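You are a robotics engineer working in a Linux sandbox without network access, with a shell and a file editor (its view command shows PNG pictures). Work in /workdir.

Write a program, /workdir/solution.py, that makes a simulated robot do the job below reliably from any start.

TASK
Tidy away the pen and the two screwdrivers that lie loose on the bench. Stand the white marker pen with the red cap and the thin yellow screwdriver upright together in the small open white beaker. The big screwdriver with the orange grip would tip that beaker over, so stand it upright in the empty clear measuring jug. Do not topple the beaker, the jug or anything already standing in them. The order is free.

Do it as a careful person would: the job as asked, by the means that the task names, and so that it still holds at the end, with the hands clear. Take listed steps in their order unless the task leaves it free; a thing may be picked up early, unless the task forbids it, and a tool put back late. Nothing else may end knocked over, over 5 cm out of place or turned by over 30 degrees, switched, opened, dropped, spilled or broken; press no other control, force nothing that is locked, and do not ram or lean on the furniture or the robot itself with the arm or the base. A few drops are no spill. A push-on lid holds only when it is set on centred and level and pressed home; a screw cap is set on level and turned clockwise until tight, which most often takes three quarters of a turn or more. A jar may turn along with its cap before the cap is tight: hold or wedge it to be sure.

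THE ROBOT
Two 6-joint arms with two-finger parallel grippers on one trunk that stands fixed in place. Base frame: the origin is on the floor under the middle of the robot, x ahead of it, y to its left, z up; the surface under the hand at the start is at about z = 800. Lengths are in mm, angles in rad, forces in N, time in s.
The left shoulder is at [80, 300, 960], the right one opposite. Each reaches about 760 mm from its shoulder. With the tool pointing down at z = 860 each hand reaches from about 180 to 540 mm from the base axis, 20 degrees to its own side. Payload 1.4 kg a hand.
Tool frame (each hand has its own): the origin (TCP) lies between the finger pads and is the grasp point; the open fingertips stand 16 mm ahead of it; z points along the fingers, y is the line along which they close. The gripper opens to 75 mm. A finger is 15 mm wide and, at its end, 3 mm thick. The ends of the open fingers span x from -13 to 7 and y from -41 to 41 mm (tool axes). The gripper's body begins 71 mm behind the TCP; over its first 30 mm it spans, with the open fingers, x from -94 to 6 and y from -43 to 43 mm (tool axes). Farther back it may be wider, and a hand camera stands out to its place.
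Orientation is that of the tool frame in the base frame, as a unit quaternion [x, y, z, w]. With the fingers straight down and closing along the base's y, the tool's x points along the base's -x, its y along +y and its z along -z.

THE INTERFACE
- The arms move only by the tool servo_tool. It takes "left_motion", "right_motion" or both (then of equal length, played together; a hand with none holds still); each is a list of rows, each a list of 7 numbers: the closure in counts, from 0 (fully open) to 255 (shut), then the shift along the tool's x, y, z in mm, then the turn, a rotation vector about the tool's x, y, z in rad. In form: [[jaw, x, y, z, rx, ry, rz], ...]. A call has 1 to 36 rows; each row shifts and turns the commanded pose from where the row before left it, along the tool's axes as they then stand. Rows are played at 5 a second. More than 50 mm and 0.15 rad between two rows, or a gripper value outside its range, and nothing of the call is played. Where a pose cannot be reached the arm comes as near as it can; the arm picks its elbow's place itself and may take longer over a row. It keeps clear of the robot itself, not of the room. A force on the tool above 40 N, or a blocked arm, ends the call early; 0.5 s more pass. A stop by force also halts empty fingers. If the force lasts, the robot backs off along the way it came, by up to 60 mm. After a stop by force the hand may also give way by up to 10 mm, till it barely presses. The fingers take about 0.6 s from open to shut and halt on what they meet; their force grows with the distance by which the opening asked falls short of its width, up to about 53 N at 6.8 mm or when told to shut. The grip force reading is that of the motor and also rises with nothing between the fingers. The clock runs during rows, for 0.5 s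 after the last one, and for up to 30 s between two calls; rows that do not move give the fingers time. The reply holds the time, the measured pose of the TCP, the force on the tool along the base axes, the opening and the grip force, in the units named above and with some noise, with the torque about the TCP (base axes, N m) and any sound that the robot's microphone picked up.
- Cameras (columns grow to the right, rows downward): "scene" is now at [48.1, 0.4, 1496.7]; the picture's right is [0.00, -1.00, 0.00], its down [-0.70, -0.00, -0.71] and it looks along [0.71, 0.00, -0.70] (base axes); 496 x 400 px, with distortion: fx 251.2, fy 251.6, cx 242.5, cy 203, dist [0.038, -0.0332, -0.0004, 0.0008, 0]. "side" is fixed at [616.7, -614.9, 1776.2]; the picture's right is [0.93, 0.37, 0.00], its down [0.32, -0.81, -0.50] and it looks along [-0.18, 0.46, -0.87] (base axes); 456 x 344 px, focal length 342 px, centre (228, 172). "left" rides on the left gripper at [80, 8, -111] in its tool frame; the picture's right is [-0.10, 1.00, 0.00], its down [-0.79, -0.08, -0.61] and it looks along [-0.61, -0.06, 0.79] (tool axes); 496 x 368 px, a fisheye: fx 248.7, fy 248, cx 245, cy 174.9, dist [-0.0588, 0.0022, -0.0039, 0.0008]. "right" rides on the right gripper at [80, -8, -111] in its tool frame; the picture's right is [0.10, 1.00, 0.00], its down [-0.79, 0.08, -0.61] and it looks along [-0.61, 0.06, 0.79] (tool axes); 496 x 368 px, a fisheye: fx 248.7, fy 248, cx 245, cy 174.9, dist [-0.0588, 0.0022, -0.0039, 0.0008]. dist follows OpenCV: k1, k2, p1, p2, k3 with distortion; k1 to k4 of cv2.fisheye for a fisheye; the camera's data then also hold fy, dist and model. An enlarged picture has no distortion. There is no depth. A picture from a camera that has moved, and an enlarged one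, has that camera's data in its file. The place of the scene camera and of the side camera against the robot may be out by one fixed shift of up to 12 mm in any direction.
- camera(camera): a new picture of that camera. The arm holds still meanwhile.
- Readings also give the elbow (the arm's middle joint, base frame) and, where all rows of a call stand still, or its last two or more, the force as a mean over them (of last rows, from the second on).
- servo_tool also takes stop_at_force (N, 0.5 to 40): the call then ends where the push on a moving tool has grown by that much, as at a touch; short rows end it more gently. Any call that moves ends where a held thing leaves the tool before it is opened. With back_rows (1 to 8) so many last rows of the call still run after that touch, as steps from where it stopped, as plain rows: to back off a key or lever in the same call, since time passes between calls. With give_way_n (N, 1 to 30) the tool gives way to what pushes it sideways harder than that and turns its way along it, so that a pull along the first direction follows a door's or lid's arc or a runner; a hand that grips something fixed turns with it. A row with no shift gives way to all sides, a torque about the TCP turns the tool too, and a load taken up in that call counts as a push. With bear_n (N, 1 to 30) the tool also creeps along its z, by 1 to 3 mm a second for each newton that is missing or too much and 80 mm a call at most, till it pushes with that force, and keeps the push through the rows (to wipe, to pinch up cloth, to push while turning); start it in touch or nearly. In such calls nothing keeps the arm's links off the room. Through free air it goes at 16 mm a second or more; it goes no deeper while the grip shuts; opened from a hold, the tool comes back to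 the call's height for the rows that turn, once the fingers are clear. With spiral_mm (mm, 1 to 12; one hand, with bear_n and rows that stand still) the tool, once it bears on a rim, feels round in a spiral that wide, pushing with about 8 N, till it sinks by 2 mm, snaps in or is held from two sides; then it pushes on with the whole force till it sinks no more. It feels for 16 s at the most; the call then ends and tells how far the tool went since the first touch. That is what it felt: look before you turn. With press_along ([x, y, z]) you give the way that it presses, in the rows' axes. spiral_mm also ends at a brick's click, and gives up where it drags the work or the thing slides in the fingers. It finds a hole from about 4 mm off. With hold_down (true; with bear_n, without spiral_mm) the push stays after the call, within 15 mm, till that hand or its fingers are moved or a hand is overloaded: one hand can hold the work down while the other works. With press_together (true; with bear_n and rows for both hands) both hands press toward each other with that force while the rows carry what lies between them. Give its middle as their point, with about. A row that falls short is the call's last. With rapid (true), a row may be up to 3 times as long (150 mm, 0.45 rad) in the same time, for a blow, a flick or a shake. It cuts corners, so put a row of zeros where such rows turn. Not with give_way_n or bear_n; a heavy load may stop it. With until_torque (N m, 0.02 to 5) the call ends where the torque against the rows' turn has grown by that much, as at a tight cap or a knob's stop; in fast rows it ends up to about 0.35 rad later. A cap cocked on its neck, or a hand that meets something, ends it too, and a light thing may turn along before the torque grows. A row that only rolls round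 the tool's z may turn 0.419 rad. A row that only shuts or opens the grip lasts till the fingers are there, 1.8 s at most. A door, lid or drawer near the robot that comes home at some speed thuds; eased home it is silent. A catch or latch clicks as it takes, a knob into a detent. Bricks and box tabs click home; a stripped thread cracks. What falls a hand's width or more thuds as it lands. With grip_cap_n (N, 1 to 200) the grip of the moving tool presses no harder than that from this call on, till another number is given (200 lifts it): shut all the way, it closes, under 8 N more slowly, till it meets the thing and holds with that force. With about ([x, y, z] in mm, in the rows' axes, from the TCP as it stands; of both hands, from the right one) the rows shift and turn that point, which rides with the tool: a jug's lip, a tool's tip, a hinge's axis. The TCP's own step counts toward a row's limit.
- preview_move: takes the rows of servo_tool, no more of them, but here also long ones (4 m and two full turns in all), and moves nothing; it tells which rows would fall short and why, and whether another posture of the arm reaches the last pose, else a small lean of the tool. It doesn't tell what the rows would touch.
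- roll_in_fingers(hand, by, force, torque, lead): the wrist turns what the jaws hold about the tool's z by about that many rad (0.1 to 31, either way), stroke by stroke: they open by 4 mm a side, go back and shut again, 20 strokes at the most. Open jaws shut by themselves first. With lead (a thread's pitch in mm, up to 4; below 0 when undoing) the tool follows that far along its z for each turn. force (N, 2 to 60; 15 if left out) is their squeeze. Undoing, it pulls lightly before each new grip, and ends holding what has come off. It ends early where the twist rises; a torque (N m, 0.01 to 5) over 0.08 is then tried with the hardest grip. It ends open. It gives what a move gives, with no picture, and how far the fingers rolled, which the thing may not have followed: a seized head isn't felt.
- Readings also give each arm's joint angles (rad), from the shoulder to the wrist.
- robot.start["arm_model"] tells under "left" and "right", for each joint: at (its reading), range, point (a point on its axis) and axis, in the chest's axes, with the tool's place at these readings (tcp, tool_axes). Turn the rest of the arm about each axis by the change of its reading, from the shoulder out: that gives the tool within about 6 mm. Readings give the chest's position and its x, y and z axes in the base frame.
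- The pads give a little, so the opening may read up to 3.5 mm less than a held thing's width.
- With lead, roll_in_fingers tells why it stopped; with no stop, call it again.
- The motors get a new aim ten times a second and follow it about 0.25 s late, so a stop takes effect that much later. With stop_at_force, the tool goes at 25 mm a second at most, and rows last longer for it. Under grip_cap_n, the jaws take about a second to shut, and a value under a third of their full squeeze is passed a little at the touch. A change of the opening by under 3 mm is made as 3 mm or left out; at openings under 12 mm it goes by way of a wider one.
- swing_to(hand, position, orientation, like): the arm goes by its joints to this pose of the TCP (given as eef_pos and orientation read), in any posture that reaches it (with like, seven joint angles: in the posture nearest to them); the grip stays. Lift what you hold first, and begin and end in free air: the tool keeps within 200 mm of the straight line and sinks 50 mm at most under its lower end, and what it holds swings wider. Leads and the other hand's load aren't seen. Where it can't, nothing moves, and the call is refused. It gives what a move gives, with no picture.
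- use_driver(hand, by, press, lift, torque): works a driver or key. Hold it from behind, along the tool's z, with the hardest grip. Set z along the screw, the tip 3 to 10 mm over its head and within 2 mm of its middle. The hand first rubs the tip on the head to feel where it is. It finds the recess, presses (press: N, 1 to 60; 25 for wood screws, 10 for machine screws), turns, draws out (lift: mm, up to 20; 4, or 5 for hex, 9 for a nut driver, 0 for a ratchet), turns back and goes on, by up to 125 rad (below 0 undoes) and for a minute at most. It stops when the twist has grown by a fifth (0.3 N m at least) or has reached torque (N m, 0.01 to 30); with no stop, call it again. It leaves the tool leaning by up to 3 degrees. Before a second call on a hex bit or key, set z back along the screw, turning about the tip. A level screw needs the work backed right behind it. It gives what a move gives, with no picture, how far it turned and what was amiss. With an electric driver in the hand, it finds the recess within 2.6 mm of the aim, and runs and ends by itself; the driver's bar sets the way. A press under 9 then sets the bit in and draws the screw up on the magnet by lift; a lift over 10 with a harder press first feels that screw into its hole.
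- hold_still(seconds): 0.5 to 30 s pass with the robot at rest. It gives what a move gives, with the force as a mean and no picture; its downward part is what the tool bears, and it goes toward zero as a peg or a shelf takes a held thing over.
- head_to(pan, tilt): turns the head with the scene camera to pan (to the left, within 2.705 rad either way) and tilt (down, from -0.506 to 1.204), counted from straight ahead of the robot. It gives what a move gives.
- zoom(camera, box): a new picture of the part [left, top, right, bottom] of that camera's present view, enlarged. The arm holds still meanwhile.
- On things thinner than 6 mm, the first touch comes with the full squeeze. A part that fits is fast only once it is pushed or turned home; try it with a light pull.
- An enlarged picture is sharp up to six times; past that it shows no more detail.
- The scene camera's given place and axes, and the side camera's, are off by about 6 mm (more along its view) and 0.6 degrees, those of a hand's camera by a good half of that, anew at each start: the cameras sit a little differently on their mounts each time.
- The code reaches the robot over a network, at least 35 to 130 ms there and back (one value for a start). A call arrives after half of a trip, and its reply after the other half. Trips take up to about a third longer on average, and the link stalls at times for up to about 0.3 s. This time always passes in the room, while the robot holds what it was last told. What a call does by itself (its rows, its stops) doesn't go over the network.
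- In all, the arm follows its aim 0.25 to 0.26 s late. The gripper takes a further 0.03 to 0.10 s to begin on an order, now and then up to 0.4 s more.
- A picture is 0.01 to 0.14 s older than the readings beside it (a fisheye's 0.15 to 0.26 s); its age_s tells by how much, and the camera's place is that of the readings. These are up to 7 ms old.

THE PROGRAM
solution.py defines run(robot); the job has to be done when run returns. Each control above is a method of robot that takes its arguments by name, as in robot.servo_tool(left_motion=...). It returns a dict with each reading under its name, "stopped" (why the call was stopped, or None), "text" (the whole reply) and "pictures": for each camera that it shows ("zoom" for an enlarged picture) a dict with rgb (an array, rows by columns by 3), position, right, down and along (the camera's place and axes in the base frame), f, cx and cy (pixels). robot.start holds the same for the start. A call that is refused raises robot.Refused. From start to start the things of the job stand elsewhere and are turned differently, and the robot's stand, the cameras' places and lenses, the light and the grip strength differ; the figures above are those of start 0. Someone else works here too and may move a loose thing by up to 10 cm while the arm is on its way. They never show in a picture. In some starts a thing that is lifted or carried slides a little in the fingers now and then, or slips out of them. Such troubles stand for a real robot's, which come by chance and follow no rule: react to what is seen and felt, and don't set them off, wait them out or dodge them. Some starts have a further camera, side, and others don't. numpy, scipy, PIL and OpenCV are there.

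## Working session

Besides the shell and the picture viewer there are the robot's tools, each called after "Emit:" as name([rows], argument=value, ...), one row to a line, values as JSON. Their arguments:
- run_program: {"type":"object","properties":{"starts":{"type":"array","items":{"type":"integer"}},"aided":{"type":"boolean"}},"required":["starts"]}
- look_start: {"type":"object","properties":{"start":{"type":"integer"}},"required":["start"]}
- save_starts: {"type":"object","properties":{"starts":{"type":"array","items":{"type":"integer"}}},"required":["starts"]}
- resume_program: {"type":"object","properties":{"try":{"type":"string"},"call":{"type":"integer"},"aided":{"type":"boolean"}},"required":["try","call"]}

Start 0 reads:
time: 0.0
left_eef_pos: [397.5, 302.8, 885.6]
left_orientation: [0.0, 1.0, 0.003, 0.002]
left_force: [0.2, -0.3, 0.1]
left_wrist_torque: [-0.03, -0.02, -0.01]
left_width: 74.9
left_grip_force: 0.1
left_joint angles: [-0.005, 0.464, 0.0, 1.627, 1.047, 1.578, -0.003]
left_elbow: [197.9, 301.1, 1196.1]
right_eef_pos: [397.3, -302.8, 884.7]
right_orientation: [0.0, 1.0, -0.003, 0.001]
right_force: [0.0, 0.4, 0.6]
right_wrist_torque: [-0.01, 0.02, -0.02]
right_width: 74.9
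right_grip_force: 0.1
right_joint angles: [-0.005, 0.468, 0.0, 1.628, 1.045, 1.578, -0.005]
right_elbow: [198.8, -301.1, 1196.0]
chest position: [-0.1, 0.0, 960.1]
chest axes: [[1.0, 0.0, 0.0], [0.0, 1.0, 0.0], [0.0, 0.0, 1.0]]
head pan, tilt: [0.005, 0.782]
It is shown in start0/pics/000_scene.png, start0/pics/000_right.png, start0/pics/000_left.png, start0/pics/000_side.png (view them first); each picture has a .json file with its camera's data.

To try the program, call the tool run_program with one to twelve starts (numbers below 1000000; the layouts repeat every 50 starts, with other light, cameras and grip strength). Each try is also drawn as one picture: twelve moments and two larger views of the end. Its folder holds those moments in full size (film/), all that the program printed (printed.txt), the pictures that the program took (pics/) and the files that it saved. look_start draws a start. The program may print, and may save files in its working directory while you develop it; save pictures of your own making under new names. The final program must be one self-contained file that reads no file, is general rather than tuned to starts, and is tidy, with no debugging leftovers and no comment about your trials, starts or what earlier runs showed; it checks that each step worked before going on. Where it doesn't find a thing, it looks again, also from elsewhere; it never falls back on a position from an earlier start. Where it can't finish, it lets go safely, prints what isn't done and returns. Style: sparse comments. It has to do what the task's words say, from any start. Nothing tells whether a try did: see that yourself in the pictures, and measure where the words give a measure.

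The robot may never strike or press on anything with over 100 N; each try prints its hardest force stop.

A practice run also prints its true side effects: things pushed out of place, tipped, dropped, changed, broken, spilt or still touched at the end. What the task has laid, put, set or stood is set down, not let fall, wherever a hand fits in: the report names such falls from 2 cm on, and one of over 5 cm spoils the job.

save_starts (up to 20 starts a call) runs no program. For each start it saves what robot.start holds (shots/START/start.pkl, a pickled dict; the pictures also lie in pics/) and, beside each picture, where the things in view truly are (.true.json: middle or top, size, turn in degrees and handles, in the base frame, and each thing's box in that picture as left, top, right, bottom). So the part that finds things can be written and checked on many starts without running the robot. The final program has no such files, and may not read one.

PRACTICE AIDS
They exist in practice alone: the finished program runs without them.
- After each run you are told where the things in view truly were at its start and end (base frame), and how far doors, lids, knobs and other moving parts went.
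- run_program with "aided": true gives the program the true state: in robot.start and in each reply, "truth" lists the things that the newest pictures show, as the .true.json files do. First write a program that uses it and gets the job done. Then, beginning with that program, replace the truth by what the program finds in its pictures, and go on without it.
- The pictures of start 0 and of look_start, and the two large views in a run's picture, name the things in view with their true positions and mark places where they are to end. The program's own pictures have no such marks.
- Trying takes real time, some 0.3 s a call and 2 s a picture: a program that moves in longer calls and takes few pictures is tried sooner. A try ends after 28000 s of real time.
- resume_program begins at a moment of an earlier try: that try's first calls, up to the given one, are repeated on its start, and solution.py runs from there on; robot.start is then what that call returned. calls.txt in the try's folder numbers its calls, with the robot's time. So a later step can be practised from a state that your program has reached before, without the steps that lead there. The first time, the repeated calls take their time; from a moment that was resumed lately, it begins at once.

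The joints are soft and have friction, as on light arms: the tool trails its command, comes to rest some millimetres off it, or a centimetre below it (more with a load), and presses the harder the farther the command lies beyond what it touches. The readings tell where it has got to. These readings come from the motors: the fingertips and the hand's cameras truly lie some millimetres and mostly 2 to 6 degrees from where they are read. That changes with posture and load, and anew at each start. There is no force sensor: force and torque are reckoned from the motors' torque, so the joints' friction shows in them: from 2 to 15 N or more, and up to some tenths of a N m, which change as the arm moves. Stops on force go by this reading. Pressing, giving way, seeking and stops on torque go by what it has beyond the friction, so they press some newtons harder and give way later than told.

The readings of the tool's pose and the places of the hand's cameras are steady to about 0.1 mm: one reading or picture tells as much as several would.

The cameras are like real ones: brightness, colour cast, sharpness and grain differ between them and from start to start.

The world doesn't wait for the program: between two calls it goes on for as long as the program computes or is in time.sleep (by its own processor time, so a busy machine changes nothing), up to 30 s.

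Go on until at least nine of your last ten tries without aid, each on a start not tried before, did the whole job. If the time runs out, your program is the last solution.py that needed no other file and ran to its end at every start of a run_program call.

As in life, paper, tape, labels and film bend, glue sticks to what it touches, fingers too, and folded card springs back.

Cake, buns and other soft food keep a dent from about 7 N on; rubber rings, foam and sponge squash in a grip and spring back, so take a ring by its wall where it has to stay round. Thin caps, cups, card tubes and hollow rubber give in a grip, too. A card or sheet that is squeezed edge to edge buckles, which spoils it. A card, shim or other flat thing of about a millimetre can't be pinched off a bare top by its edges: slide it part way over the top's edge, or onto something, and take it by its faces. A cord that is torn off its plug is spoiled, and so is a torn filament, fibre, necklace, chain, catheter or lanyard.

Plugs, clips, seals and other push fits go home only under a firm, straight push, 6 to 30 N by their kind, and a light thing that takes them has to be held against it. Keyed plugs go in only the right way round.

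```bash
cd /workdir; ls -laR . | head -50; for f in start0/pics/*.json; do echo $f; cat $f; echo; done; nproc; free -g; python3 -c "import cv2, scipy, numpy, PIL, sys; print(cv2.__version__, scipy.__version__, numpy.__version__, sys.version)"; pip list 2>/dev/null
```

```text
.:
total 16
drwxr-xr-x  4 agent agent 4096 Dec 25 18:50 .
drwxr-xr-x 22 root  root  4096 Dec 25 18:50 ..
drwxr-xr-x  2 agent agent 4096 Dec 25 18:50 pics
drwxr-xr-x  3 agent agent 4096 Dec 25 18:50 start0

./pics:
total 8
drwxr-xr-x 2 agent agent 4096 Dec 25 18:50 .
drwxr-xr-x 4 agent agent 4096 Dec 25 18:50 ..

./start0:
total 12
drwxr-xr-x 3 agent agent 4096 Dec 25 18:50 .
drwxr-xr-x 4 agent agent 4096 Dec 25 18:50 ..
drwxr-xr-x 2 agent agent 4096 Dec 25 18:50 pics

./start0/pics:
total 1100
drwxr-xr-x 2 agent agent   4096 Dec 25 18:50 .
drwxr-xr-x 3 agent agent   4096 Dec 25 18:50 ..
-rw-r--r-- 1 agent agent    272 Jan  1  1970 000_left.json
-rw-r--r-- 1 agent agent 283784 Jan  1  1970 000_left.png
-rw-r--r-- 1 agent agent    274 Jan  1  1970 000_right.json
-rw-r--r-- 1 agent agent 237439 Jan  1  1970 000_right.png
-rw-r--r-- 1 agent agent    265 Jan  1  1970 000_scene.json
-rw-r--r-- 1 agent agent 302168 Jan  1  1970 000_scene.png
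-rw-r--r-- 1 agent agent    195 Jan  1  1970 000_side.json
-rw-r--r-- 1 agent agent 271402 Jan  1  1970 000_side.png
start0/pics/000_left.json
{"position": [316.0, 310.0, 996.2], "right": [0.0981, 0.9952, 0.0076], "down": [0.7845, -0.082, 0.6147], "along": [0.6124, -0.0543, -0.7887], "f": 248.7, "cx": 245.0, "cy": 174.9, "fy": 248.0, "dist": [-0.0588, 0.0022, -0.0039, 0.0008], "model": "fisheye", "age_s": 0.221}
start0/pics/000_right.json
{"position": [316.1, -309.9, 995.4], "right": [-0.0968, 0.9953, -0.0063], "down": [0.7851, 0.0802, 0.6142], "along": [0.6118, 0.0546, -0.7891], "f": 248.7, "cx": 245.0, "cy": 174.9, "fy": 248.0, "dist": [-0.0588, 0.0022, -0.0039, 0.0008], "model": "fisheye", "age_s": 0.198}
start0/pics/000_scene.json
{"position": [48.1, 0.4, 1496.7], "right": [0.0045, -1.0, 0.0], "down": [-0.705, -0.0032, -0.7092], "along": [0.7092, 0.0032, -0.705], "f": 251.2, "cx": 242.5, "cy": 203.0, "fy": 251.6, "dist": [0.038, -0.0332, -0.0004, 0.0008, 0], "model": "radial", "age_s": 0.02}
start0/pics/000_side.json
{"position": [616.7, -614.9, 1776.2], "right": [0.9302, 0.3671, 0.0], "down": [0.3183, -0.8065, -0.4982], "along": [-0.1829, 0.4634, -0.867], "f": 341.9, "cx": 228.0, "cy": 172.0, "age_s": 0.063}
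2
               total        used        free      shared  buff/cache   available
Mem:               3           0           3           0           0           3
Swap:              0           0           0
4.12.0 1.16.1 2.3.5 3.13.15 (main, Aug  5 2026, 12:25:43) [GCC 15.3.0]
```

View /workdir/start0/pics/000_scene.png

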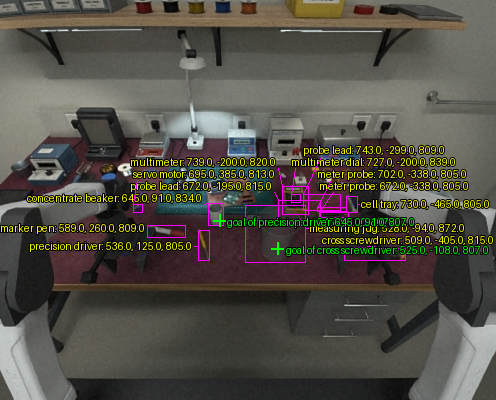

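View /workdir/start0/pics/000_right.png

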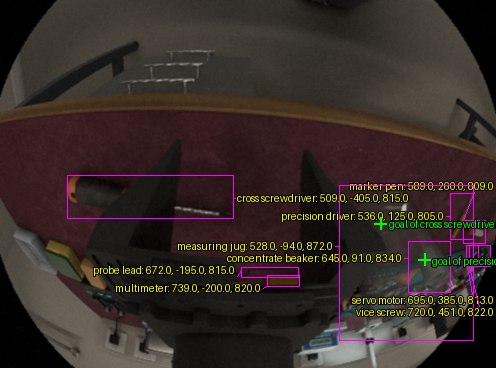

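View /workdir/start0/pics/000_left.png

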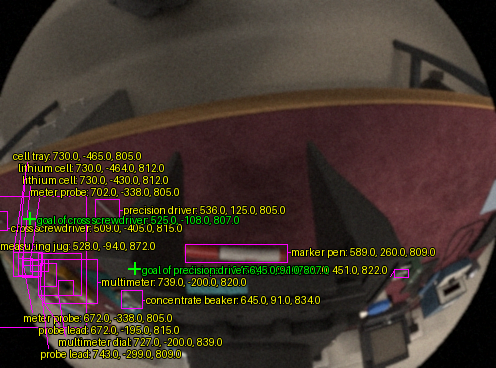

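View /workdir/start0/pics/000_side.png

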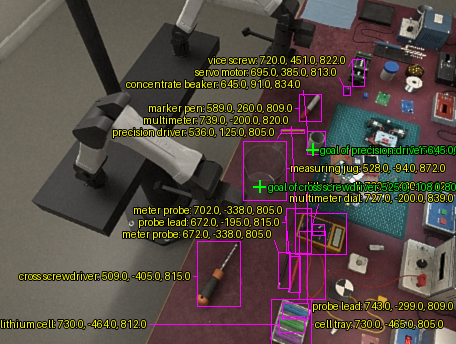

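Emit:
save_starts(starts=[0,1,2,3,4,5,6,7,8,9,10,11,12,13,14,15,16,17,18,19])

```text
shots/0: start.pkl, pics/000_scene.true.json, pics/000_right.true.json, pics/000_left.true.json, pics/000_side.true.json
shots/1: start.pkl, pics/000_scene.true.json, pics/000_right.true.json, pics/000_left.true.json, pics/000_side.true.json
shots/2: start.pkl, pics/000_scene.true.json, pics/000_right.true.json, pics/000_left.true.json, pics/000_side.true.json
shots/3: start.pkl, pics/000_scene.true.json, pics/000_right.true.json, pics/000_left.true.json, pics/000_side.true.json
shots/4: start.pkl, pics/000_scene.true.json, pics/000_right.true.json, pics/000_left.true.json, pics/000_side.true.json
shots/5: start.pkl, pics/000_scene.true.json, pics/000_right.true.json, pics/000_left.true.json, pics/000_side.true.json
shots/6: start.pkl, pics/000_scene.true.json, pics/000_right.true.json, pics/000_left.true.json, pics/000_side.true.json
shots/7: start.pkl, pics/000_scene.true.json, pics/000_right.true.json, pics/000_left.true.json, pics/000_side.true.json
shots/8: start.pkl, pics/000_scene.true.json, pics/000_right.true.json, pics/000_left.true.json, pics/000_side.true.json
shots/9: start.pkl, pics/000_scene.true.json, pics/000_right.true.json, pics/000_left.true.json, pics/000_side.true.json
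shots/10: start.pkl, pics/000_scene.true.json, pics/000_right.true.json, pics/000_left.true.json, pics/000_side.true.json
shots/11: start.pkl, pics/000_scene.true.json, pics/000_right.true.json, pics/000_left.true.json, pics/000_side.true.json
shots/12: start.pkl, pics/000_scene.true.json, pics/000_right.true.json, pics/000_left.true.json, pics/000_side.true.json
shots/13: start.pkl, pics/000_scene.true.json, pics/000_right.true.json, pics/000_left.true.json, pics/000_side.true.json
shots/14: start.pkl, pics/000_scene.true.json, pics/000_right.true.json, pics/000_left.true.json, pics/000_side.true.json
shots/15: start.pkl, pics/000_scene.true.json, pics/000_right.true.json, pics/000_left.true.json, pics/000_side.true.json
shots/16: start.pkl, pics/000_scene.true.json, pics/000_right.true.json, pics/000_left.true.json, pics/000_side.true.json
shots/17: start.pkl, pics/000_scene.true.json, pics/000_right.true.json, pics/000_left.true.json, pics/000_side.true.json
shots/18: start.pkl, pics/000_scene.true.json, pics/000_right.true.json, pics/000_left.true.json, pics/000_side.true.json
shots/19: start.pkl, pics/000_scene.true.json, pics/000_right.true.json, pics/000_left.true.json, pics/000_side.true.json
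```

```bash
cd /workdir; ls -R shots/0; cat shots/0/pics/000_scene.true.json; echo; python3 -c "
import pickle, numpy as np
d=pickle.load(open('shots/0/start.pkl','rb'))
for k,v in d.items():
    if k=='pictures':
        for c,p in v.items(): print(c,{a:(b if a!='rgb' else b.shape) for a,b in p.items()})
    else: print(k,repr(v))
"
```

```text
shots/0:
pics
start.pkl

shots/0/pics:
000_left.json
000_left.png
000_left.true.json
000_right.json
000_right.png
000_right.true.json
000_scene.json
000_scene.png
000_scene.true.json
000_side.json
000_side.png
000_side.true.json
{"time_s": 0.0, "things": [{"name": "marker pen", "centre": [589.0, 260.0, 809.0], "size": [135.0, 20.0, 18.0], "yaw": -103.0, "tilt": 0, "foot_top_z": [800.0, 818.0], "box": [147, 225, 185, 237]}, {"name": "concentrate beaker", "centre": [645.0, 91.0, 834.0], "size": [48.0, 47.0, 68.0], "yaw": -92.0, "tilt": 0, "foot_top_z": [800.0, 868.0], "box": [208, 203, 223, 225]}, {"name": "precision driver", "centre": [536.0, 125.0, 805.0], "size": [129.0, 12.0, 10.0], "yaw": -159.0, "tilt": 0, "foot_top_z": [800.0, 810.0], "box": [198, 230, 209, 260]}, {"name": "cross screwdriver", "centre": [509.0, -405.0, 815.0], "size": [204.0, 34.0, 31.0], "yaw": 81.0, "tilt": 0, "foot_top_z": [800.0, 831.0], "handles": [[500.0, -461.0, 815.0]], "box": [344, 248, 405, 260]}, {"name": "measuring jug", "centre": [528.0, -94.0, 872.0], "size": [173.0, 120.0, 145.0], "yaw": 78.0, "tilt": 0, "foot_top_z": [800.0, 945.0], "handles": [[544.0, -15.0, 880.0]], "box": [245, 205, 305, 262]}, {"name": "meter probe", "centre": [672.0, -338.0, 805.0], "size": [107.0, 13.0, 11.0], "yaw": -90.0, "tilt": 1, "foot_top_z": [798.0, 812.0], "box": [319, 212, 348, 217]}, {"name": "probe lead", "centre": [672.0, -195.0, 815.0], "corners": [[692.0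, -141.0, 805.0], [663.0, -140.0, 802.0], [661.0, -274.0, 802.0], [672.0, -285.0, 806.0]], "top_z": 855.0, "box": [278, 200, 320, 219]}, {"name": "meter probe", "centre": [702.0, -338.0, 805.0], "size": [107.0, 13.0, 11.0], "yaw": -90.0, "tilt": 1, "foot_top_z": [798.0, 812.0], "box": [317, 207, 346, 211]}, {"name": "servo motor", "centre": [695.0, 385.0, 813.0], "size": [32.0, 12.0, 26.0], "yaw": -55.0, "tilt": 0, "foot_top_z": [800.0, 826.0], "box": [133, 204, 142, 212]}, {"name": "multimeter dial", "centre": [727.0, -200.0, 839.0], "handles": [[727.0, -200.0, 840.0]], "moves": "turns", "axis": [0.0, 0.0, -1.0], "pivot": [727.0, -200.0, 831.0], "now": 0.0, "shut_open": [0.0, 120.0], "box": [291, 194, 300, 202]}, {"name": "probe lead", "centre": [743.0, -299.0, 809.0], "corners": [[781.0, -350.0, 801.0], [693.0, -226.0, 841.0], [692.0, -226.0, 848.0], [760.0, -382.0, 802.0]], "top_z": 853.0, "box": [303, 194, 340, 210]}, {"name": "vice screw", "centre": [720.0, 451.0, 822.0], "handles": [[720.0, 432.0, 822.0]], "moves": "turns", "axis": [0.0, 1.0, 0.0], "pivot": [720.0, 520.0, 822.0], "now": 0.0, "shut_open": [0.0, 1800.0]}, {"name": "lithium cell", "centre": [730.0, -430.0, 812.0], "size": [18.0, 65.0, 18.0], "yaw": -90.0, "tilt": 9, "foot_top_z": [802.0, 823.0]}, {"name": "multimeter", "centre": [739.0, -200.0, 820.0], "size": [78.0, 128.0, 40.0], "yaw": -90.0, "tilt": 0, "foot_top_z": [800.0, 840.0], "box": [282, 186, 308, 214]}, {"name": "lithium cell", "centre": [730.0, -464.0, 812.0], "size": [18.0, 65.0, 18.0], "yaw": -90.0, "tilt": 9, "foot_top_z": [802.0, 823.0]}, {"name": "cell tray", "centre": [730.0, -465.0, 805.0], "size": [104.0, 76.0, 10.0], "yaw": -90.0, "tilt": 0, "foot_top_z": [800.0, 810.0], "box": [346, 196, 357, 212]}]}
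stopped None
text 'time: 0.0\nleft_eef_pos: [397.5, 302.8, 885.6]\nleft_orientation: [0.0, 1.0, 0.003, 0.002]\nleft_force: [0.2, -0.3, 0.1]\nleft_wrist_torque: [-0.03, -0.02, -0.01]\nleft_width: 74.9\nleft_grip_force: 0.1\nleft_joint angles: [-0.005, 0.464, 0.0, 1.627, 1.047, 1.578, -0.003]\nleft_elbow: [197.9, 301.1, 1196.1]\nright_eef_pos: [397.3, -302.8, 884.7]\nright_orientation: [0.0, 1.0, -0.003, 0.001]\nright_force: [0.0, 0.4, 0.6]\nright_wrist_torque: [-0.01, 0.02, -0.02]\nright_width: 74.9\nright_grip_force: 0.1\nright_joint angles: [-0.005, 0.468, 0.0, 1.628, 1.045, 1.578, -0.005]\nright_elbow: [198.8, -301.1, 1196.0]\nchest position: [-0.1, 0.0, 960.1]\nchest axes: [[1.0, 0.0, 0.0], [0.0, 1.0, 0.0], [0.0, 0.0, 1.0]]\nhead pan, tilt: [0.005, 0.782]'
time 0.0
left_eef_pos [397.5, 302.8, 885.6]
left_orientation [0.0, 1.0, 0.003, 0.002]
left_force [0.2, -0.3, 0.1]
left_wrist_torque [-0.03, -0.02, -0.01]
left_width 74.9
left_grip_force 0.1
left_joint angles [-0.005, 0.464, 0.0, 1.627, 1.047, 1.578, -0.003]
left_elbow [197.9, 301.1, 1196.1]
right_eef_pos [397.3, -302.8, 884.7]
right_orientation [0.0, 1.0, -0.003, 0.001]
right_force [0.0, 0.4, 0.6]
right_wrist_torque [-0.01, 0.02, -0.02]
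right_width 74.9
right_grip_force 0.1
right_joint angles [-0.005, 0.468, 0.0, 1.628, 1.045, 1.578, -0.005]
right_elbow [198.8, -301.1, 1196.0]
chest position [-0.1, 0.0, 960.1]
chest axes [[1.0, 0.0, 0.0], [0.0, 1.0, 0.0], [0.0, 0.0, 1.0]]
head pan, tilt [0.005, 0.782]
scene {'position': array([4.8100e+01, 4.0000e-01, 1.4967e+03]), 'right': array([ 0.0045, -1.    ,  0.    ]), 'down': array([-0.705 , -0.0032, -0.7092]), 'along': array([ 0.7092,  0.0032, -0.705 ]), 'f': 251.2, 'cx': 242.5, 'cy': 203.0, 'fy': 251.6, 'dist': array([ 0.038 , -0.0332, -0.0004,  0.0008,  0.    ]), 'model': 'radial', 'age_s': 0.02, 'rgb': (400, 496, 3)}
right {'position': array([ 316.1, -309.9,  995.4]), 'right': array([-0.0968,  0.9953, -0.0063]), 'down': array([0.7851, 0.0802, 0.6142]), 'along': array([ 0.6118,  0.0546, -0.7891]), 'f': 248.7, 'cx': 245.0, 'cy': 174.9, 'fy': 248.0, 'dist': array([-0.0588,  0.0022, -0.0039,  0.0008]), 'model': 'fisheye', 'age_s': 0.198, 'rgb': (368, 496, 3)}
left {'position': array([316. , 310. , 996.2]), 'right': array([0.0981, 0.9952, 0.0076]), 'down': array([ 0.7845, -0.082 ,  0.6147]), 'along': array([ 0.6124, -0.0543, -0.7887]), 'f': 248.7, 'cx': 245.0, 'cy': 174.9, 'fy': 248.0, 'dist': array([-0.0588,  0.0022, -0.0039,  0.0008]), 'model': 'fisheye', 'age_s': 0.221, 'rgb': (368, 496, 3)}
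side {'position': array([ 616.7, -614.9, 1776.2]), 'right': array([0.9302, 0.3671, 0.    ]), 'down': array([ 0.3183, -0.8065, -0.4982]), 'along': array([-0.1829,  0.4634, -0.867 ]), 'f': 341.9, 'cx': 228.0, 'cy': 172.0, 'age_s': 0.063, 'rgb': (344, 456, 3)}
arm_model {'left': {'at': [-0.00471, 0.46513, 0.0, 1.62665, 1.0465, 1.5776, -0.00401], 'range': [[-2.58309, 3.01942], [-1.53589, 2.05949], [0.0, 0.0], [0.03491, 3.05433], [-1.53589, 1.53589], [0.03491, 3.10669], [-2.05949, 2.05949]], 'point': [[60.0, 300.0, -40.9], [80.0, 300.1, 0.0], [80.0, 300.1, 0.0], [198.4, 300.6, 236.0], [440.8, 301.7, 166.0], [480.5, 302.0, 92.2], [441.1, 302.0, 56.7]], 'axis': [[0.0, 0.0, -1.0], [-0.0046, 1.0, 0.0], [0.0, 0.0, 0.0], [-0.0046, 1.0, 0.0], [-0.0046, 1.0, 0.0], [1.0, 0.0046, 0.0032], [-0.0032, -0.0068, 1.0]], 'slides': [False, False, False, False, False, False, False], 'tcp': [397.5, 302.9, -74.4], 'tool_axes': [[-1.0, -0.0006, -0.0032], [-0.0007, 1.0, 0.0068], [0.0032, 0.0068, -1.0]]}, 'right': {'at': [-0.00454, 0.46705, 0.0, 1.62787, 1.04493, 1.57743, -0.00506], 'range': [[-2.58309, 3.01942], [-1.53589, 2.05949], [0.0, 0.0], [0.03491, 3.05433], [-1.53589, 1.53589], [0.03491, 3.10669], [-2.05949, 2.05949]], 'point': [[60.0, -300.0, -40.9], [80.0, -300.1, 0.0], [80.0, -300.1, 0.0], [198.9, -300.6, 235.7], [441.0, -301.7, 165.0], [480.6, -301.9, 91.1], [441.2, -302.0, 55.7]], 'axis': [[0.0, 0.0, 1.0], [0.0045, 1.0, 0.0], [0.0, 0.0, 0.0], [0.0045, 1.0, 0.0], [0.0045, 1.0, 0.0], [-1.0, 0.0045, -0.0017], [0.0017, -0.0067, -1.0]], 'slides': [False, False, False, False, False, False, False], 'tcp': [397.4, -302.9, -75.3], 'tool_axes': [[-1.0, -0.0006, -0.0017], [-0.0006, 1.0, -0.0067], [0.0017, -0.0067, -1.0]]}}
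```

Emit:
save_starts(starts=[20,21,22,23,24,25,26,27,28,29])

```text
shots/20: start.pkl, pics/000_scene.true.json, pics/000_right.true.json, pics/000_left.true.json, pics/000_side.true.json
shots/21: start.pkl, pics/000_scene.true.json, pics/000_right.true.json, pics/000_left.true.json, pics/000_side.true.json
shots/22: start.pkl, pics/000_scene.true.json, pics/000_right.true.json, pics/000_left.true.json, pics/000_side.true.json
shots/23: start.pkl, pics/000_scene.true.json, pics/000_right.true.json, pics/000_left.true.json, pics/000_side.true.json
shots/24: start.pkl, pics/000_scene.true.json, pics/000_right.true.json, pics/000_left.true.json, pics/000_side.true.json
shots/25: start.pkl, pics/000_scene.true.json, pics/000_right.true.json, pics/000_left.true.json, pics/000_side.true.json
shots/26: start.pkl, pics/000_scene.true.json, pics/000_right.true.json, pics/000_left.true.json, pics/000_side.true.json
shots/27: start.pkl, pics/000_scene.true.json, pics/000_right.true.json, pics/000_left.true.json, pics/000_side.true.json
shots/28: start.pkl, pics/000_scene.true.json, pics/000_right.true.json, pics/000_left.true.json, pics/000_side.true.json
shots/29: start.pkl, pics/000_scene.true.json, pics/000_right.true.json, pics/000_left.true.json, pics/000_side.true.json
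```

```bash
cd /workdir; mkdir -p dev; cat > dev/tab.py <<'E'
import json,glob,os,pickle,sys
names=['marker pen','precision driver','cross screwdriver','concentrate beaker','measuring jug']
def truth(s):
    T={}
    for f in sorted(glob.glob(f'/workdir/shots/{s}/pics/*.true.json')):
        for t in json.load(open(f))['things']:
            T.setdefault(t['name'],t)
    return T
if __name__=='__main__':
  alln=set()
  for s in sorted(int(x) for x in os.listdir('/workdir/shots')):
    T=truth(s); alln|=set(T)
    d=pickle.load(open(f'/workdir/shots/{s}/start.pkl','rb'))
    print(s,list(d['pictures']),d['left_eef_pos'],d['right_eef_pos'],d['head pan, tilt'],d['chest position'])
    for n in names:
        t=T.get(n)
        if t: print('   ',n,t['centre'],t['size'],t['yaw'],t['tilt'],t.get('handles'))
        else: print('   ',n,'none')
  print(alln)
E
python3 dev/tab.py
```

```text
0 ['scene', 'right', 'left', 'side'] [397.5, 302.8, 885.6] [397.3, -302.8, 884.7] [0.005, 0.782] [-0.1, 0.0, 960.1]
    marker pen [589.0, 260.0, 809.0] [135.0, 20.0, 18.0] -103.0 0 None
    precision driver [536.0, 125.0, 805.0] [129.0, 12.0, 10.0] -159.0 0 None
    cross screwdriver [509.0, -405.0, 815.0] [204.0, 34.0, 31.0] 81.0 0 [[500.0, -461.0, 815.0]]
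    concentrate beaker [645.0, 91.0, 834.0] [48.0, 47.0, 68.0] -92.0 0 None
    measuring jug [528.0, -94.0, 872.0] [173.0, 120.0, 145.0] 78.0 0 [[544.0, -15.0, 880.0]]
1 ['scene', 'right', 'left', 'side'] [393.8, 302.2, 888.6] [307.2, -298.0, 884.6] [-0.021, 1.108] [0.2, 0.1, 959.9]
    marker pen [542.0, 232.0, 809.0] [135.0, 20.0, 18.0] -90.0 0 None
    precision driver [448.0, 283.0, 805.0] [129.0, 12.0, 10.0] -95.0 0 None
    cross screwdriver [473.0, -434.0, 815.0] [204.0, 34.0, 31.0] 8.0 0 [[417.0, -442.0, 815.0]]
    concentrate beaker [566.0, 13.0, 834.0] [48.0, 47.0, 68.0] -38.0 0 None
    measuring jug [492.0, -241.0, 872.0] [173.0, 120.0, 145.0] 139.0 0 [[431.0, -189.0, 880.0]]
2 ['scene', 'right', 'left', 'side'] [398.2, 298.6, 886.1] [399.0, -297.3, 884.4] [-0.061, 1.026] [0.1, 0.0, 960.0]
    marker pen [463.0, 362.0, 809.0] [135.0, 20.0, 18.0] -149.0 0 None
    precision driver [423.0, 170.0, 805.0] [129.0, 12.0, 10.0] -47.0 0 None
    cross screwdriver [423.0, -365.0, 815.0] [204.0, 34.0, 31.0] 25.0 0 [[372.0, -389.0, 815.0]]
    concentrate beaker [456.0, 68.0, 834.0] [48.0, 47.0, 68.0] 145.0 0 None
    measuring jug [458.0, -124.0, 872.0] [173.0, 120.0, 145.0] -13.0 0 [[536.0, -143.0, 880.0]]
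3 ['scene', 'right', 'left', 'side'] [282.5, 580.6, 888.3] [398.0, -297.9, 884.3] [-0.042, 0.876] [-0.1, -0.2, 959.9]
    marker pen [561.0, 363.0, 809.0] [135.0, 20.0, 18.0] -72.0 0 None
    precision driver [453.0, 423.0, 805.0] [129.0, 12.0, 10.0] -165.0 0 None
    cross screwdriver [463.0, -315.0, 815.0] [204.0, 34.0, 31.0] 115.0 0 [[487.0, -366.0, 815.0]]
    concentrate beaker [577.0, 124.0, 834.0] [48.0, 47.0, 68.0] 73.0 0 None
    measuring jug [514.0, -81.0, 872.0] [173.0, 120.0, 145.0] -83.0 0 [[524.0, -160.0, 880.0]]
4 ['scene', 'right', 'left', 'side'] [327.9, 535.9, 888.6] [397.3, -299.6, 885.5] [-0.11, 1.051] [0.1, 0.0, 960.0]
    marker pen [477.0, 366.0, 809.0] [135.0, 20.0, 18.0] 163.0 0 None
    precision driver [533.0, 183.0, 805.0] [129.0, 12.0, 10.0] 78.0 0 None
    cross screwdriver [433.0, -448.0, 815.0] [204.0, 34.0, 31.0] 140.0 0 [[476.0, -484.0, 815.0]]
    concentrate beaker [426.0, 60.0, 834.0] [48.0, 47.0, 68.0] 101.0 0 None
    measuring jug [428.0, -101.0, 872.0] [173.0, 120.0, 145.0] 45.0 0 [[486.0, -44.0, 880.0]]
5 ['scene', 'right', 'left', 'side'] [399.2, 297.3, 884.3] [497.3, -302.3, 877.5] [0.0, 1.124] [0.0, 0.1, 960.0]
    marker pen [378.0, 272.0, 809.0] [135.0, 20.0, 18.0] -55.0 0 None
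    precision driver [364.0, 101.0, 805.0] [129.0, 12.0, 10.0] -8.0 0 None
    cross screwdriver [402.0, -397.0, 815.0] [204.0, 34.0, 31.0] -31.0 0 [[354.0, -368.0, 815.0]]
    concentrate beaker [384.0, -74.0, 834.0] [48.0, 47.0, 68.0] 120.0 0 None
    measuring jug [425.0, -198.0, 872.0] [173.0, 120.0, 145.0] 178.0 0 [[345.0, -195.0, 880.0]]
6 ['scene', 'right', 'left', 'side'] [398.3, 302.1, 885.5] [397.4, -297.4, 884.4] [-0.314, 0.867] [-0.3, -0.0, 960.0]
    marker pen [441.0, 187.0, 809.0] [135.0, 20.0, 18.0] 33.0 0 None
    precision driver [468.0, 97.0, 805.0] [129.0, 12.0, 10.0] 1.0 0 None
    cross screwdriver [408.0, -393.0, 815.0] [204.0, 34.0, 31.0] -102.0 0 [[420.0, -338.0, 815.0]]
    concentrate beaker [438.0, 8.0, 834.0] [48.0, 47.0, 68.0] -152.0 0 None
    measuring jug [422.0, -122.0, 872.0] [173.0, 120.0, 145.0] -166.0 0 [[344.0, -142.0, 880.0]]
7 ['scene', 'right', 'left', 'side'] [345.7, 514.9, 886.9] [397.6, -300.8, 884.5] [0.033, 1.122] [0.0, 0.1, 960.1]
    marker pen [522.0, 330.0, 809.0] [135.0, 20.0, 18.0] 114.0 0 None
    precision driver [439.0, 129.0, 805.0] [129.0, 12.0, 10.0] 19.0 0 None
    cross screwdriver [493.0, -415.0, 815.0] [204.0, 34.0, 31.0] 12.0 0 [[438.0, -427.0, 815.0]]
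    concentrate beaker [428.0, -53.0, 834.0] [48.0, 47.0, 68.0] -102.0 0 None
    measuring jug [534.0, -134.0, 872.0] [173.0, 120.0, 145.0] 86.0 0 [[539.0, -54.0, 880.0]]
8 ['scene', 'right', 'left', 'side'] [397.5, 300.7, 885.0] [399.4, -296.9, 884.4] [-0.049, 0.927] [0.1, -0.1, 960.1]
    marker pen [646.0, 206.0, 809.0] [135.0, 20.0, 18.0] 99.0 0 None
    precision driver [477.0, 215.0, 805.0] [129.0, 12.0, 10.0] 174.0 0 None
    cross screwdriver [565.0, -334.0, 815.0] [204.0, 34.0, 31.0] -51.0 0 [[529.0, -290.0, 815.0]]
    concentrate beaker [503.0, 60.0, 834.0] [48.0, 47.0, 68.0] 71.0 0 None
    measuring jug [530.0, -122.0, 872.0] [173.0, 120.0, 145.0] 8.0 0 [[610.0, -111.0, 880.0]]
9 ['scene', 'right', 'left', 'side'] [308.6, 554.2, 890.5] [397.1, -298.3, 884.6] [-0.051, 0.775] [0.0, -0.0, 959.9]
    marker pen [538.0, 341.0, 809.0] [135.0, 20.0, 18.0] 130.0 0 None
    precision driver [427.0, 225.0, 805.0] [129.0, 12.0, 10.0] 145.0 0 None
    cross screwdriver [499.0, -396.0, 815.0] [204.0, 34.0, 31.0] 129.0 0 [[535.0, -440.0, 815.0]]
    concentrate beaker [579.0, 74.0, 834.0] [48.0, 47.0, 68.0] 50.0 0 None
    measuring jug [442.0, -16.0, 872.0] [173.0, 120.0, 145.0] -102.0 0 [[426.0, -95.0, 880.0]]
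10 ['scene', 'right', 'left', 'side'] [399.2, 301.3, 886.2] [397.1, -299.5, 885.6] [-0.209, 1.063] [0.1, -0.1, 960.0]
    marker pen [493.0, 278.0, 809.0] [135.0, 20.0, 18.0] 54.0 0 None
    precision driver [379.0, 260.0, 805.0] [129.0, 12.0, 10.0] 84.0 0 None
    cross screwdriver [506.0, -425.0, 815.0] [204.0, 34.0, 31.0] -51.0 0 [[470.0, -381.0, 815.0]]
    concentrate beaker [461.0, 26.0, 834.0] [48.0, 47.0, 68.0] 64.0 0 None
    measuring jug [459.0, -173.0, 872.0] [173.0, 120.0, 145.0] 10.0 0 [[539.0, -159.0, 880.0]]
11 ['scene', 'right', 'left', 'side'] [394.0, 300.2, 889.2] [308.7, -300.6, 885.1] [-0.038, 1.049] [0.0, 0.2, 960.0]
    marker pen [606.0, 285.0, 809.0] [135.0, 20.0, 18.0] -105.0 0 None
    precision driver [483.0, 375.0, 805.0] [129.0, 12.0, 10.0] -53.0 0 None
    cross screwdriver [525.0, -414.0, 815.0] [204.0, 34.0, 31.0] 11.0 0 [[469.0, -424.0, 815.0]]
    concentrate beaker [627.0, 42.0, 834.0] [48.0, 47.0, 68.0] -74.0 0 None
    measuring jug [539.0, -196.0, 872.0] [173.0, 120.0, 145.0] 0.0 0 [[619.0, -196.0, 880.0]]
12 ['scene', 'right', 'left', 'side'] [398.0, 301.6, 884.8] [397.5, -303.1, 884.4] [-0.26, 1.03] [-0.2, -0.0, 960.1]
    marker pen [612.0, 263.0, 809.0] [135.0, 20.0, 18.0] 75.0 0 None
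    precision driver [471.0, 263.0, 805.0] [129.0, 12.0, 10.0] -21.0 0 None
    cross screwdriver [492.0, -377.0, 815.0] [204.0, 34.0, 31.0] 57.0 0 [[461.0, -424.0, 815.0]]
    concentrate beaker [534.0, 55.0, 834.0] [48.0, 47.0, 68.0] -164.0 0 None
    measuring jug [524.0, -112.0, 872.0] [173.0, 120.0, 145.0] 63.0 0 [[560.0, -40.0, 880.0]]
13 ['scene', 'right', 'left', 'side'] [396.7, 300.5, 885.2] [396.8, -302.8, 884.6] [0.052, 1.101] [0.1, -0.1, 960.0]
    marker pen [505.0, 208.0, 809.0] [135.0, 20.0, 18.0] 90.0 0 None
    precision driver [431.0, 391.0, 805.0] [129.0, 12.0, 10.0] 100.0 0 None
    cross screwdriver [500.0, -250.0, 815.0] [204.0, 34.0, 31.0] -50.0 0 [[464.0, -207.0, 815.0]]
    concentrate beaker [565.0, 128.0, 834.0] [48.0, 47.0, 68.0] 79.0 0 None
    measuring jug [529.0, -47.0, 872.0] [173.0, 120.0, 145.0] 79.0 0 [[544.0, 32.0, 880.0]]
14 ['scene', 'right', 'left', 'side'] [396.5, 301.5, 885.4] [397.7, -300.6, 884.5] [-0.222, 1.049] [-0.1, 0.2, 959.9]
    marker pen [461.0, 254.0, 809.0] [135.0, 20.0, 18.0] -57.0 0 None
    precision driver [384.0, 91.0, 805.0] [129.0, 12.0, 10.0] 122.0 0 None
    cross screwdriver [394.0, -344.0, 815.0] [204.0, 34.0, 31.0] 110.0 0 [[414.0, -397.0, 815.0]]
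    concentrate beaker [569.0, 20.0, 834.0] [48.0, 47.0, 68.0] 152.0 0 None
    measuring jug [468.0, -136.0, 872.0] [173.0, 120.0, 145.0] -170.0 0 [[388.0, -150.0, 880.0]]
15 ['scene', 'right', 'left', 'side'] [399.2, 301.1, 895.2] [398.5, -299.9, 884.6] [-0.159, 0.944] [0.0, -0.1, 959.9]
    marker pen [611.0, 264.0, 809.0] [135.0, 20.0, 18.0] 122.0 0 None
    precision driver [465.0, 231.0, 805.0] [129.0, 12.0, 10.0] 143.0 0 None
    cross screwdriver [494.0, -323.0, 815.0] [204.0, 34.0, 31.0] 178.0 0 [[550.0, -325.0, 815.0]]
    concentrate beaker [534.0, 2.0, 834.0] [48.0, 47.0, 68.0] -1.0 0 None
    measuring jug [500.0, -161.0, 872.0] [173.0, 120.0, 145.0] -10.0 0 [[579.0, -175.0, 880.0]]
16 ['scene', 'right', 'left', 'side'] [399.7, 300.2, 885.7] [398.3, -300.8, 884.9] [0.042, 0.995] [-0.0, -0.0, 960.0]
    marker pen [425.0, 347.0, 809.0] [135.0, 20.0, 18.0] -114.0 0 None
    precision driver [422.0, 177.0, 805.0] [129.0, 12.0, 10.0] 25.0 0 None
    cross screwdriver [525.0, -416.0, 815.0] [204.0, 34.0, 31.0] 88.0 0 [[523.0, -472.0, 815.0]]
    concentrate beaker [537.0, 111.0, 834.0] [48.0, 47.0, 68.0] -74.0 0 None
    measuring jug [479.0, -102.0, 872.0] [173.0, 120.0, 145.0] 54.0 0 [[526.0, -37.0, 880.0]]
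17 ['scene', 'right', 'left', 'side'] [394.6, 301.2, 887.2] [397.0, -300.9, 884.3] [-0.124, 1.084] [0.1, -0.1, 960.0]
    marker pen [507.0, 252.0, 809.0] [135.0, 20.0, 18.0] -69.0 0 None
    precision driver [395.0, 253.0, 805.0] [129.0, 12.0, 10.0] -138.0 0 None
    cross screwdriver [520.0, -317.0, 815.0] [204.0, 34.0, 31.0] 83.0 0 [[513.0, -373.0, 815.0]]
    concentrate beaker [464.0, 71.0, 834.0] [48.0, 47.0, 68.0] -171.0 0 None
    measuring jug [436.0, -86.0, 872.0] [173.0, 120.0, 145.0] 89.0 0 [[438.0, -6.0, 880.0]]
18 ['scene', 'right', 'left', 'side'] [398.7, 300.8, 885.1] [499.6, -302.3, 882.4] [0.051, 1.176] [0.0, 0.0, 959.8]
    marker pen [485.0, 276.0, 809.0] [135.0, 20.0, 18.0] 135.0 0 None
    precision driver [388.0, 262.0, 805.0] [129.0, 12.0, 10.0] 99.0 0 None
    cross screwdriver [374.0, -370.0, 815.0] [204.0, 34.0, 31.0] 158.0 0 [[426.0, -391.0, 815.0]]
    concentrate beaker [365.0, 74.0, 834.0] [48.0, 47.0, 68.0] -148.0 0 None
    measuring jug [430.0, -198.0, 872.0] [173.0, 120.0, 145.0] -146.0 0 [[363.0, -243.0, 880.0]]
19 ['scene', 'right', 'left', 'side'] [396.5, 299.5, 885.8] [397.6, -299.3, 884.1] [-0.178, 1.093] [0.2, -0.2, 960.1]
    marker pen [543.0, 258.0, 809.0] [135.0, 20.0, 18.0] -151.0 0 None
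    precision driver [473.0, 350.0, 805.0] [129.0, 12.0, 10.0] 4.0 0 None
    cross screwdriver [504.0, -303.0, 815.0] [204.0, 34.0, 31.0] -56.0 0 [[472.0, -256.0, 815.0]]
    concentrate beaker [473.0, 57.0, 834.0] [48.0, 47.0, 68.0] 22.0 0 None
    measuring jug [481.0, -97.0, 872.0] [173.0, 120.0, 145.0] -13.0 0 [[559.0, -116.0, 880.0]]
20 ['scene', 'right', 'left', 'side'] [267.6, 590.1, 886.3] [399.5, -299.8, 886.1] [0.002, 0.848] [-0.0, -0.1, 960.1]
    marker pen [519.0, 409.0, 809.0] [135.0, 20.0, 18.0] -87.0 0 None
    precision driver [449.0, 374.0, 805.0] [129.0, 12.0, 10.0] -88.0 0 None
    cross screwdriver [410.0, -313.0, 815.0] [204.0, 34.0, 31.0] 112.0 0 [[431.0, -366.0, 815.0]]
    concentrate beaker [472.0, 132.0, 834.0] [48.0, 47.0, 68.0] -50.0 0 None
    measuring jug [491.0, -42.0, 872.0] [173.0, 120.0, 145.0] -53.0 0 [[539.0, -106.0, 880.0]]
21 ['scene', 'right', 'left', 'side'] [398.0, 303.0, 885.3] [395.9, -299.2, 884.4] [-0.089, 0.941] [-0.1, -0.0, 960.1]
    marker pen [402.0, 169.0, 809.0] [135.0, 20.0, 18.0] -172.0 0 None
    precision driver [414.0, 274.0, 805.0] [129.0, 12.0, 10.0] -39.0 0 None
    cross screwdriver [498.0, -435.0, 815.0] [204.0, 34.0, 31.0] -29.0 0 [[448.0, -408.0, 815.0]]
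    concentrate beaker [494.0, 57.0, 834.0] [48.0, 47.0, 68.0] -126.0 0 None
    measuring jug [495.0, -126.0, 872.0] [173.0, 120.0, 145.0] -4.0 0 [[575.0, -131.0, 880.0]]
22 ['scene', 'right', 'left', 'side'] [398.8, 301.2, 885.3] [396.7, -297.9, 883.9] [-0.171, 0.831] [0.0, -0.2, 960.0]
    marker pen [510.0, 186.0, 809.0] [135.0, 20.0, 18.0] 21.0 0 None
    precision driver [414.0, 282.0, 805.0] [129.0, 12.0, 10.0] -92.0 0 None
    cross screwdriver [498.0, -320.0, 815.0] [204.0, 34.0, 31.0] -98.0 0 [[506.0, -264.0, 815.0]]
    concentrate beaker [526.0, 73.0, 834.0] [48.0, 47.0, 68.0] -121.0 0 None
    measuring jug [510.0, -60.0, 872.0] [173.0, 120.0, 145.0] -90.0 0 [[510.0, -140.0, 880.0]]
23 ['scene', 'right', 'left', 'side'] [397.4, 298.0, 885.7] [398.4, -300.6, 884.7] [-0.141, 1.093] [-0.1, -0.2, 960.2]
    marker pen [532.0, 253.0, 809.0] [135.0, 20.0, 18.0] 137.0 0 None
    precision driver [527.0, 155.0, 805.0] [129.0, 12.0, 10.0] -3.0 0 None
    cross screwdriver [507.0, -444.0, 815.0] [204.0, 34.0, 31.0] 133.0 0 [[546.0, -485.0, 815.0]]
    concentrate beaker [414.0, 83.0, 834.0] [48.0, 47.0, 68.0] -133.0 0 None
    measuring jug [473.0, -108.0, 872.0] [173.0, 120.0, 145.0] -25.0 0 [[546.0, -143.0, 880.0]]
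24 ['scene', 'right', 'left', 'side'] [397.4, 300.8, 885.4] [399.3, -301.1, 885.7] [-0.236, 1.127] [-0.1, -0.0, 959.9]
    marker pen [443.0, 121.0, 809.0] [135.0, 20.0, 18.0] 171.0 0 None
    precision driver [340.0, 314.0, 805.0] [129.0, 12.0, 10.0] -46.0 0 None
    cross screwdriver [354.0, -470.0, 815.0] [204.0, 34.0, 31.0] 127.0 0 [[388.0, -515.0, 815.0]]
    concentrate beaker [446.0, 31.0, 834.0] [48.0, 47.0, 68.0] -52.0 0 None
    measuring jug [381.0, -156.0, 872.0] [173.0, 120.0, 145.0] 73.0 0 [[405.0, -79.0, 880.0]]
25 ['scene', 'right', 'left', 'side'] [294.9, 568.1, 887.4] [394.1, -296.9, 884.6] [-0.054, 1.052] [-0.1, 0.1, 960.0]
    marker pen [567.0, 387.0, 809.0] [135.0, 20.0, 18.0] 103.0 0 None
    precision driver [443.0, 339.0, 805.0] [129.0, 12.0, 10.0] 46.0 0 None
    cross screwdriver [536.0, -367.0, 815.0] [204.0, 34.0, 31.0] 12.0 0 [[481.0, -379.0, 815.0]]
    concentrate beaker [635.0, 85.0, 834.0] [48.0, 47.0, 68.0] 175.0 0 None
    measuring jug [477.0, -64.0, 872.0] [173.0, 120.0, 145.0] -90.0 0 [[477.0, -144.0, 880.0]]
26 ['scene', 'right', 'left', 'side'] [396.8, 299.5, 885.9] [394.2, -299.9, 885.2] [0.14, 1.107] [0.1, -0.0, 960.2]
    marker pen [605.0, 225.0, 809.0] [135.0, 20.0, 18.0] -71.0 0 None
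    precision driver [473.0, 391.0, 805.0] [129.0, 12.0, 10.0] 33.0 0 None
    cross screwdriver [449.0, -301.0, 815.0] [204.0, 34.0, 31.0] 120.0 0 [[477.0, -350.0, 815.0]]
    concentrate beaker [589.0, 54.0, 834.0] [48.0, 47.0, 68.0] -80.0 0 None
    measuring jug [499.0, -85.0, 872.0] [173.0, 120.0, 145.0] -177.0 0 [[419.0, -88.0, 880.0]]
27 ['scene', 'right', 'left', 'side'] [394.0, 301.0, 890.8] [398.3, -300.0, 885.6] [0.059, 0.913] [0.2, -0.1, 960.0]
    marker pen [615.0, 317.0, 809.0] [135.0, 20.0, 18.0] -100.0 0 None
    precision driver [460.0, 193.0, 805.0] [129.0, 12.0, 10.0] -20.0 0 None
    cross screwdriver [525.0, -333.0, 815.0] [204.0, 34.0, 31.0] -71.0 0 [[507.0, -280.0, 815.0]]
    concentrate beaker [639.0, -7.0, 834.0] [48.0, 47.0, 68.0] -34.0 0 None
    measuring jug [493.0, -47.0, 872.0] [173.0, 120.0, 145.0] -68.0 0 [[523.0, -121.0, 880.0]]
28 ['scene', 'right', 'left', 'side'] [399.4, 298.3, 884.7] [397.4, -301.3, 884.2] [-0.188, 0.991] [0.0, -0.1, 960.0]
    marker pen [474.0, 253.0, 809.0] [135.0, 20.0, 18.0] 2.0 0 None
    precision driver [338.0, 251.0, 805.0] [129.0, 12.0, 10.0] -138.0 0 None
    cross screwdriver [403.0, -379.0, 815.0] [204.0, 34.0, 31.0] -158.0 0 [[455.0, -358.0, 815.0]]
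    concentrate beaker [532.0, 119.0, 834.0] [48.0, 47.0, 68.0] 172.0 0 None
    measuring jug [421.0, -96.0, 872.0] [173.0, 120.0, 145.0] -53.0 0 [[469.0, -160.0, 880.0]]
29 ['scene', 'right', 'left', 'side'] [274.3, 586.5, 887.1] [397.7, -299.0, 884.5] [-0.003, 0.942] [-0.2, 0.0, 960.0]
    marker pen [498.0, 287.0, 809.0] [135.0, 20.0, 18.0] -81.0 0 None
    precision driver [382.0, 358.0, 805.0] [129.0, 12.0, 10.0] 106.0 0 None
    cross screwdriver [484.0, -243.0, 815.0] [204.0, 34.0, 31.0] 128.0 0 [[518.0, -288.0, 815.0]]
    concentrate beaker [489.0, 169.0, 834.0] [48.0, 47.0, 68.0] 20.0 0 None
    measuring jug [522.0, 0.0, 872.0] [173.0, 120.0, 145.0] -106.0 0 [[499.0, -77.0, 880.0]]
{'six volt test motor', 'cell tray', 'marker pen', 'left robot wheel', 'multimeter dial', 'multimeter', 'vice jaw', 'vice screw', 'cross screwdriver', 'concentrate beaker', 'relay', 'probe lead', 'precision driver', 'screen cloth', 'servo motor', 'meter probe', 'lithium cell', 'board brush', 'test motor disc', 'board vice', 'measuring jug'}
```

```bash
cd /workdir; cat > dev/mont.py <<'E'
import sys,cv2,numpy as np
def mont(files,out,cols=3,scale=1.0):
    ims=[cv2.imread(f) for f in files]
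    h=max(i.shape[0] for i in ims); w=max(i.shape[1] for i in ims)
    rows=(len(ims)+cols-1)//cols
    M=np.zeros((rows*h,cols*w,3),np.uint8)
    for k,i in enumerate(ims):
        M[k//cols*h:k//cols*h+i.shape[0],k%cols*w:k%cols*w+i.shape[1]]=i
    if scale!=1: M=cv2.resize(M,None,fx=scale,fy=scale,interpolation=cv2.INTER_CUBIC if scale>1 else cv2.INTER_AREA)
    cv2.imwrite(out,M)
if __name__=='__main__':
    mont(sys.argv[4:],sys.argv[1],int(sys.argv[2]),float(sys.argv[3]))
E
python3 dev/mont.py dev/m1.png 2 1.6 shots/0/pics/000_{scene,side,left,right}.png
python3 dev/mont.py dev/m2.png 3 1 shots/{1,2,3,4,5,6,7,8,9}/pics/000_scene.png
```

```text
(no output)
```

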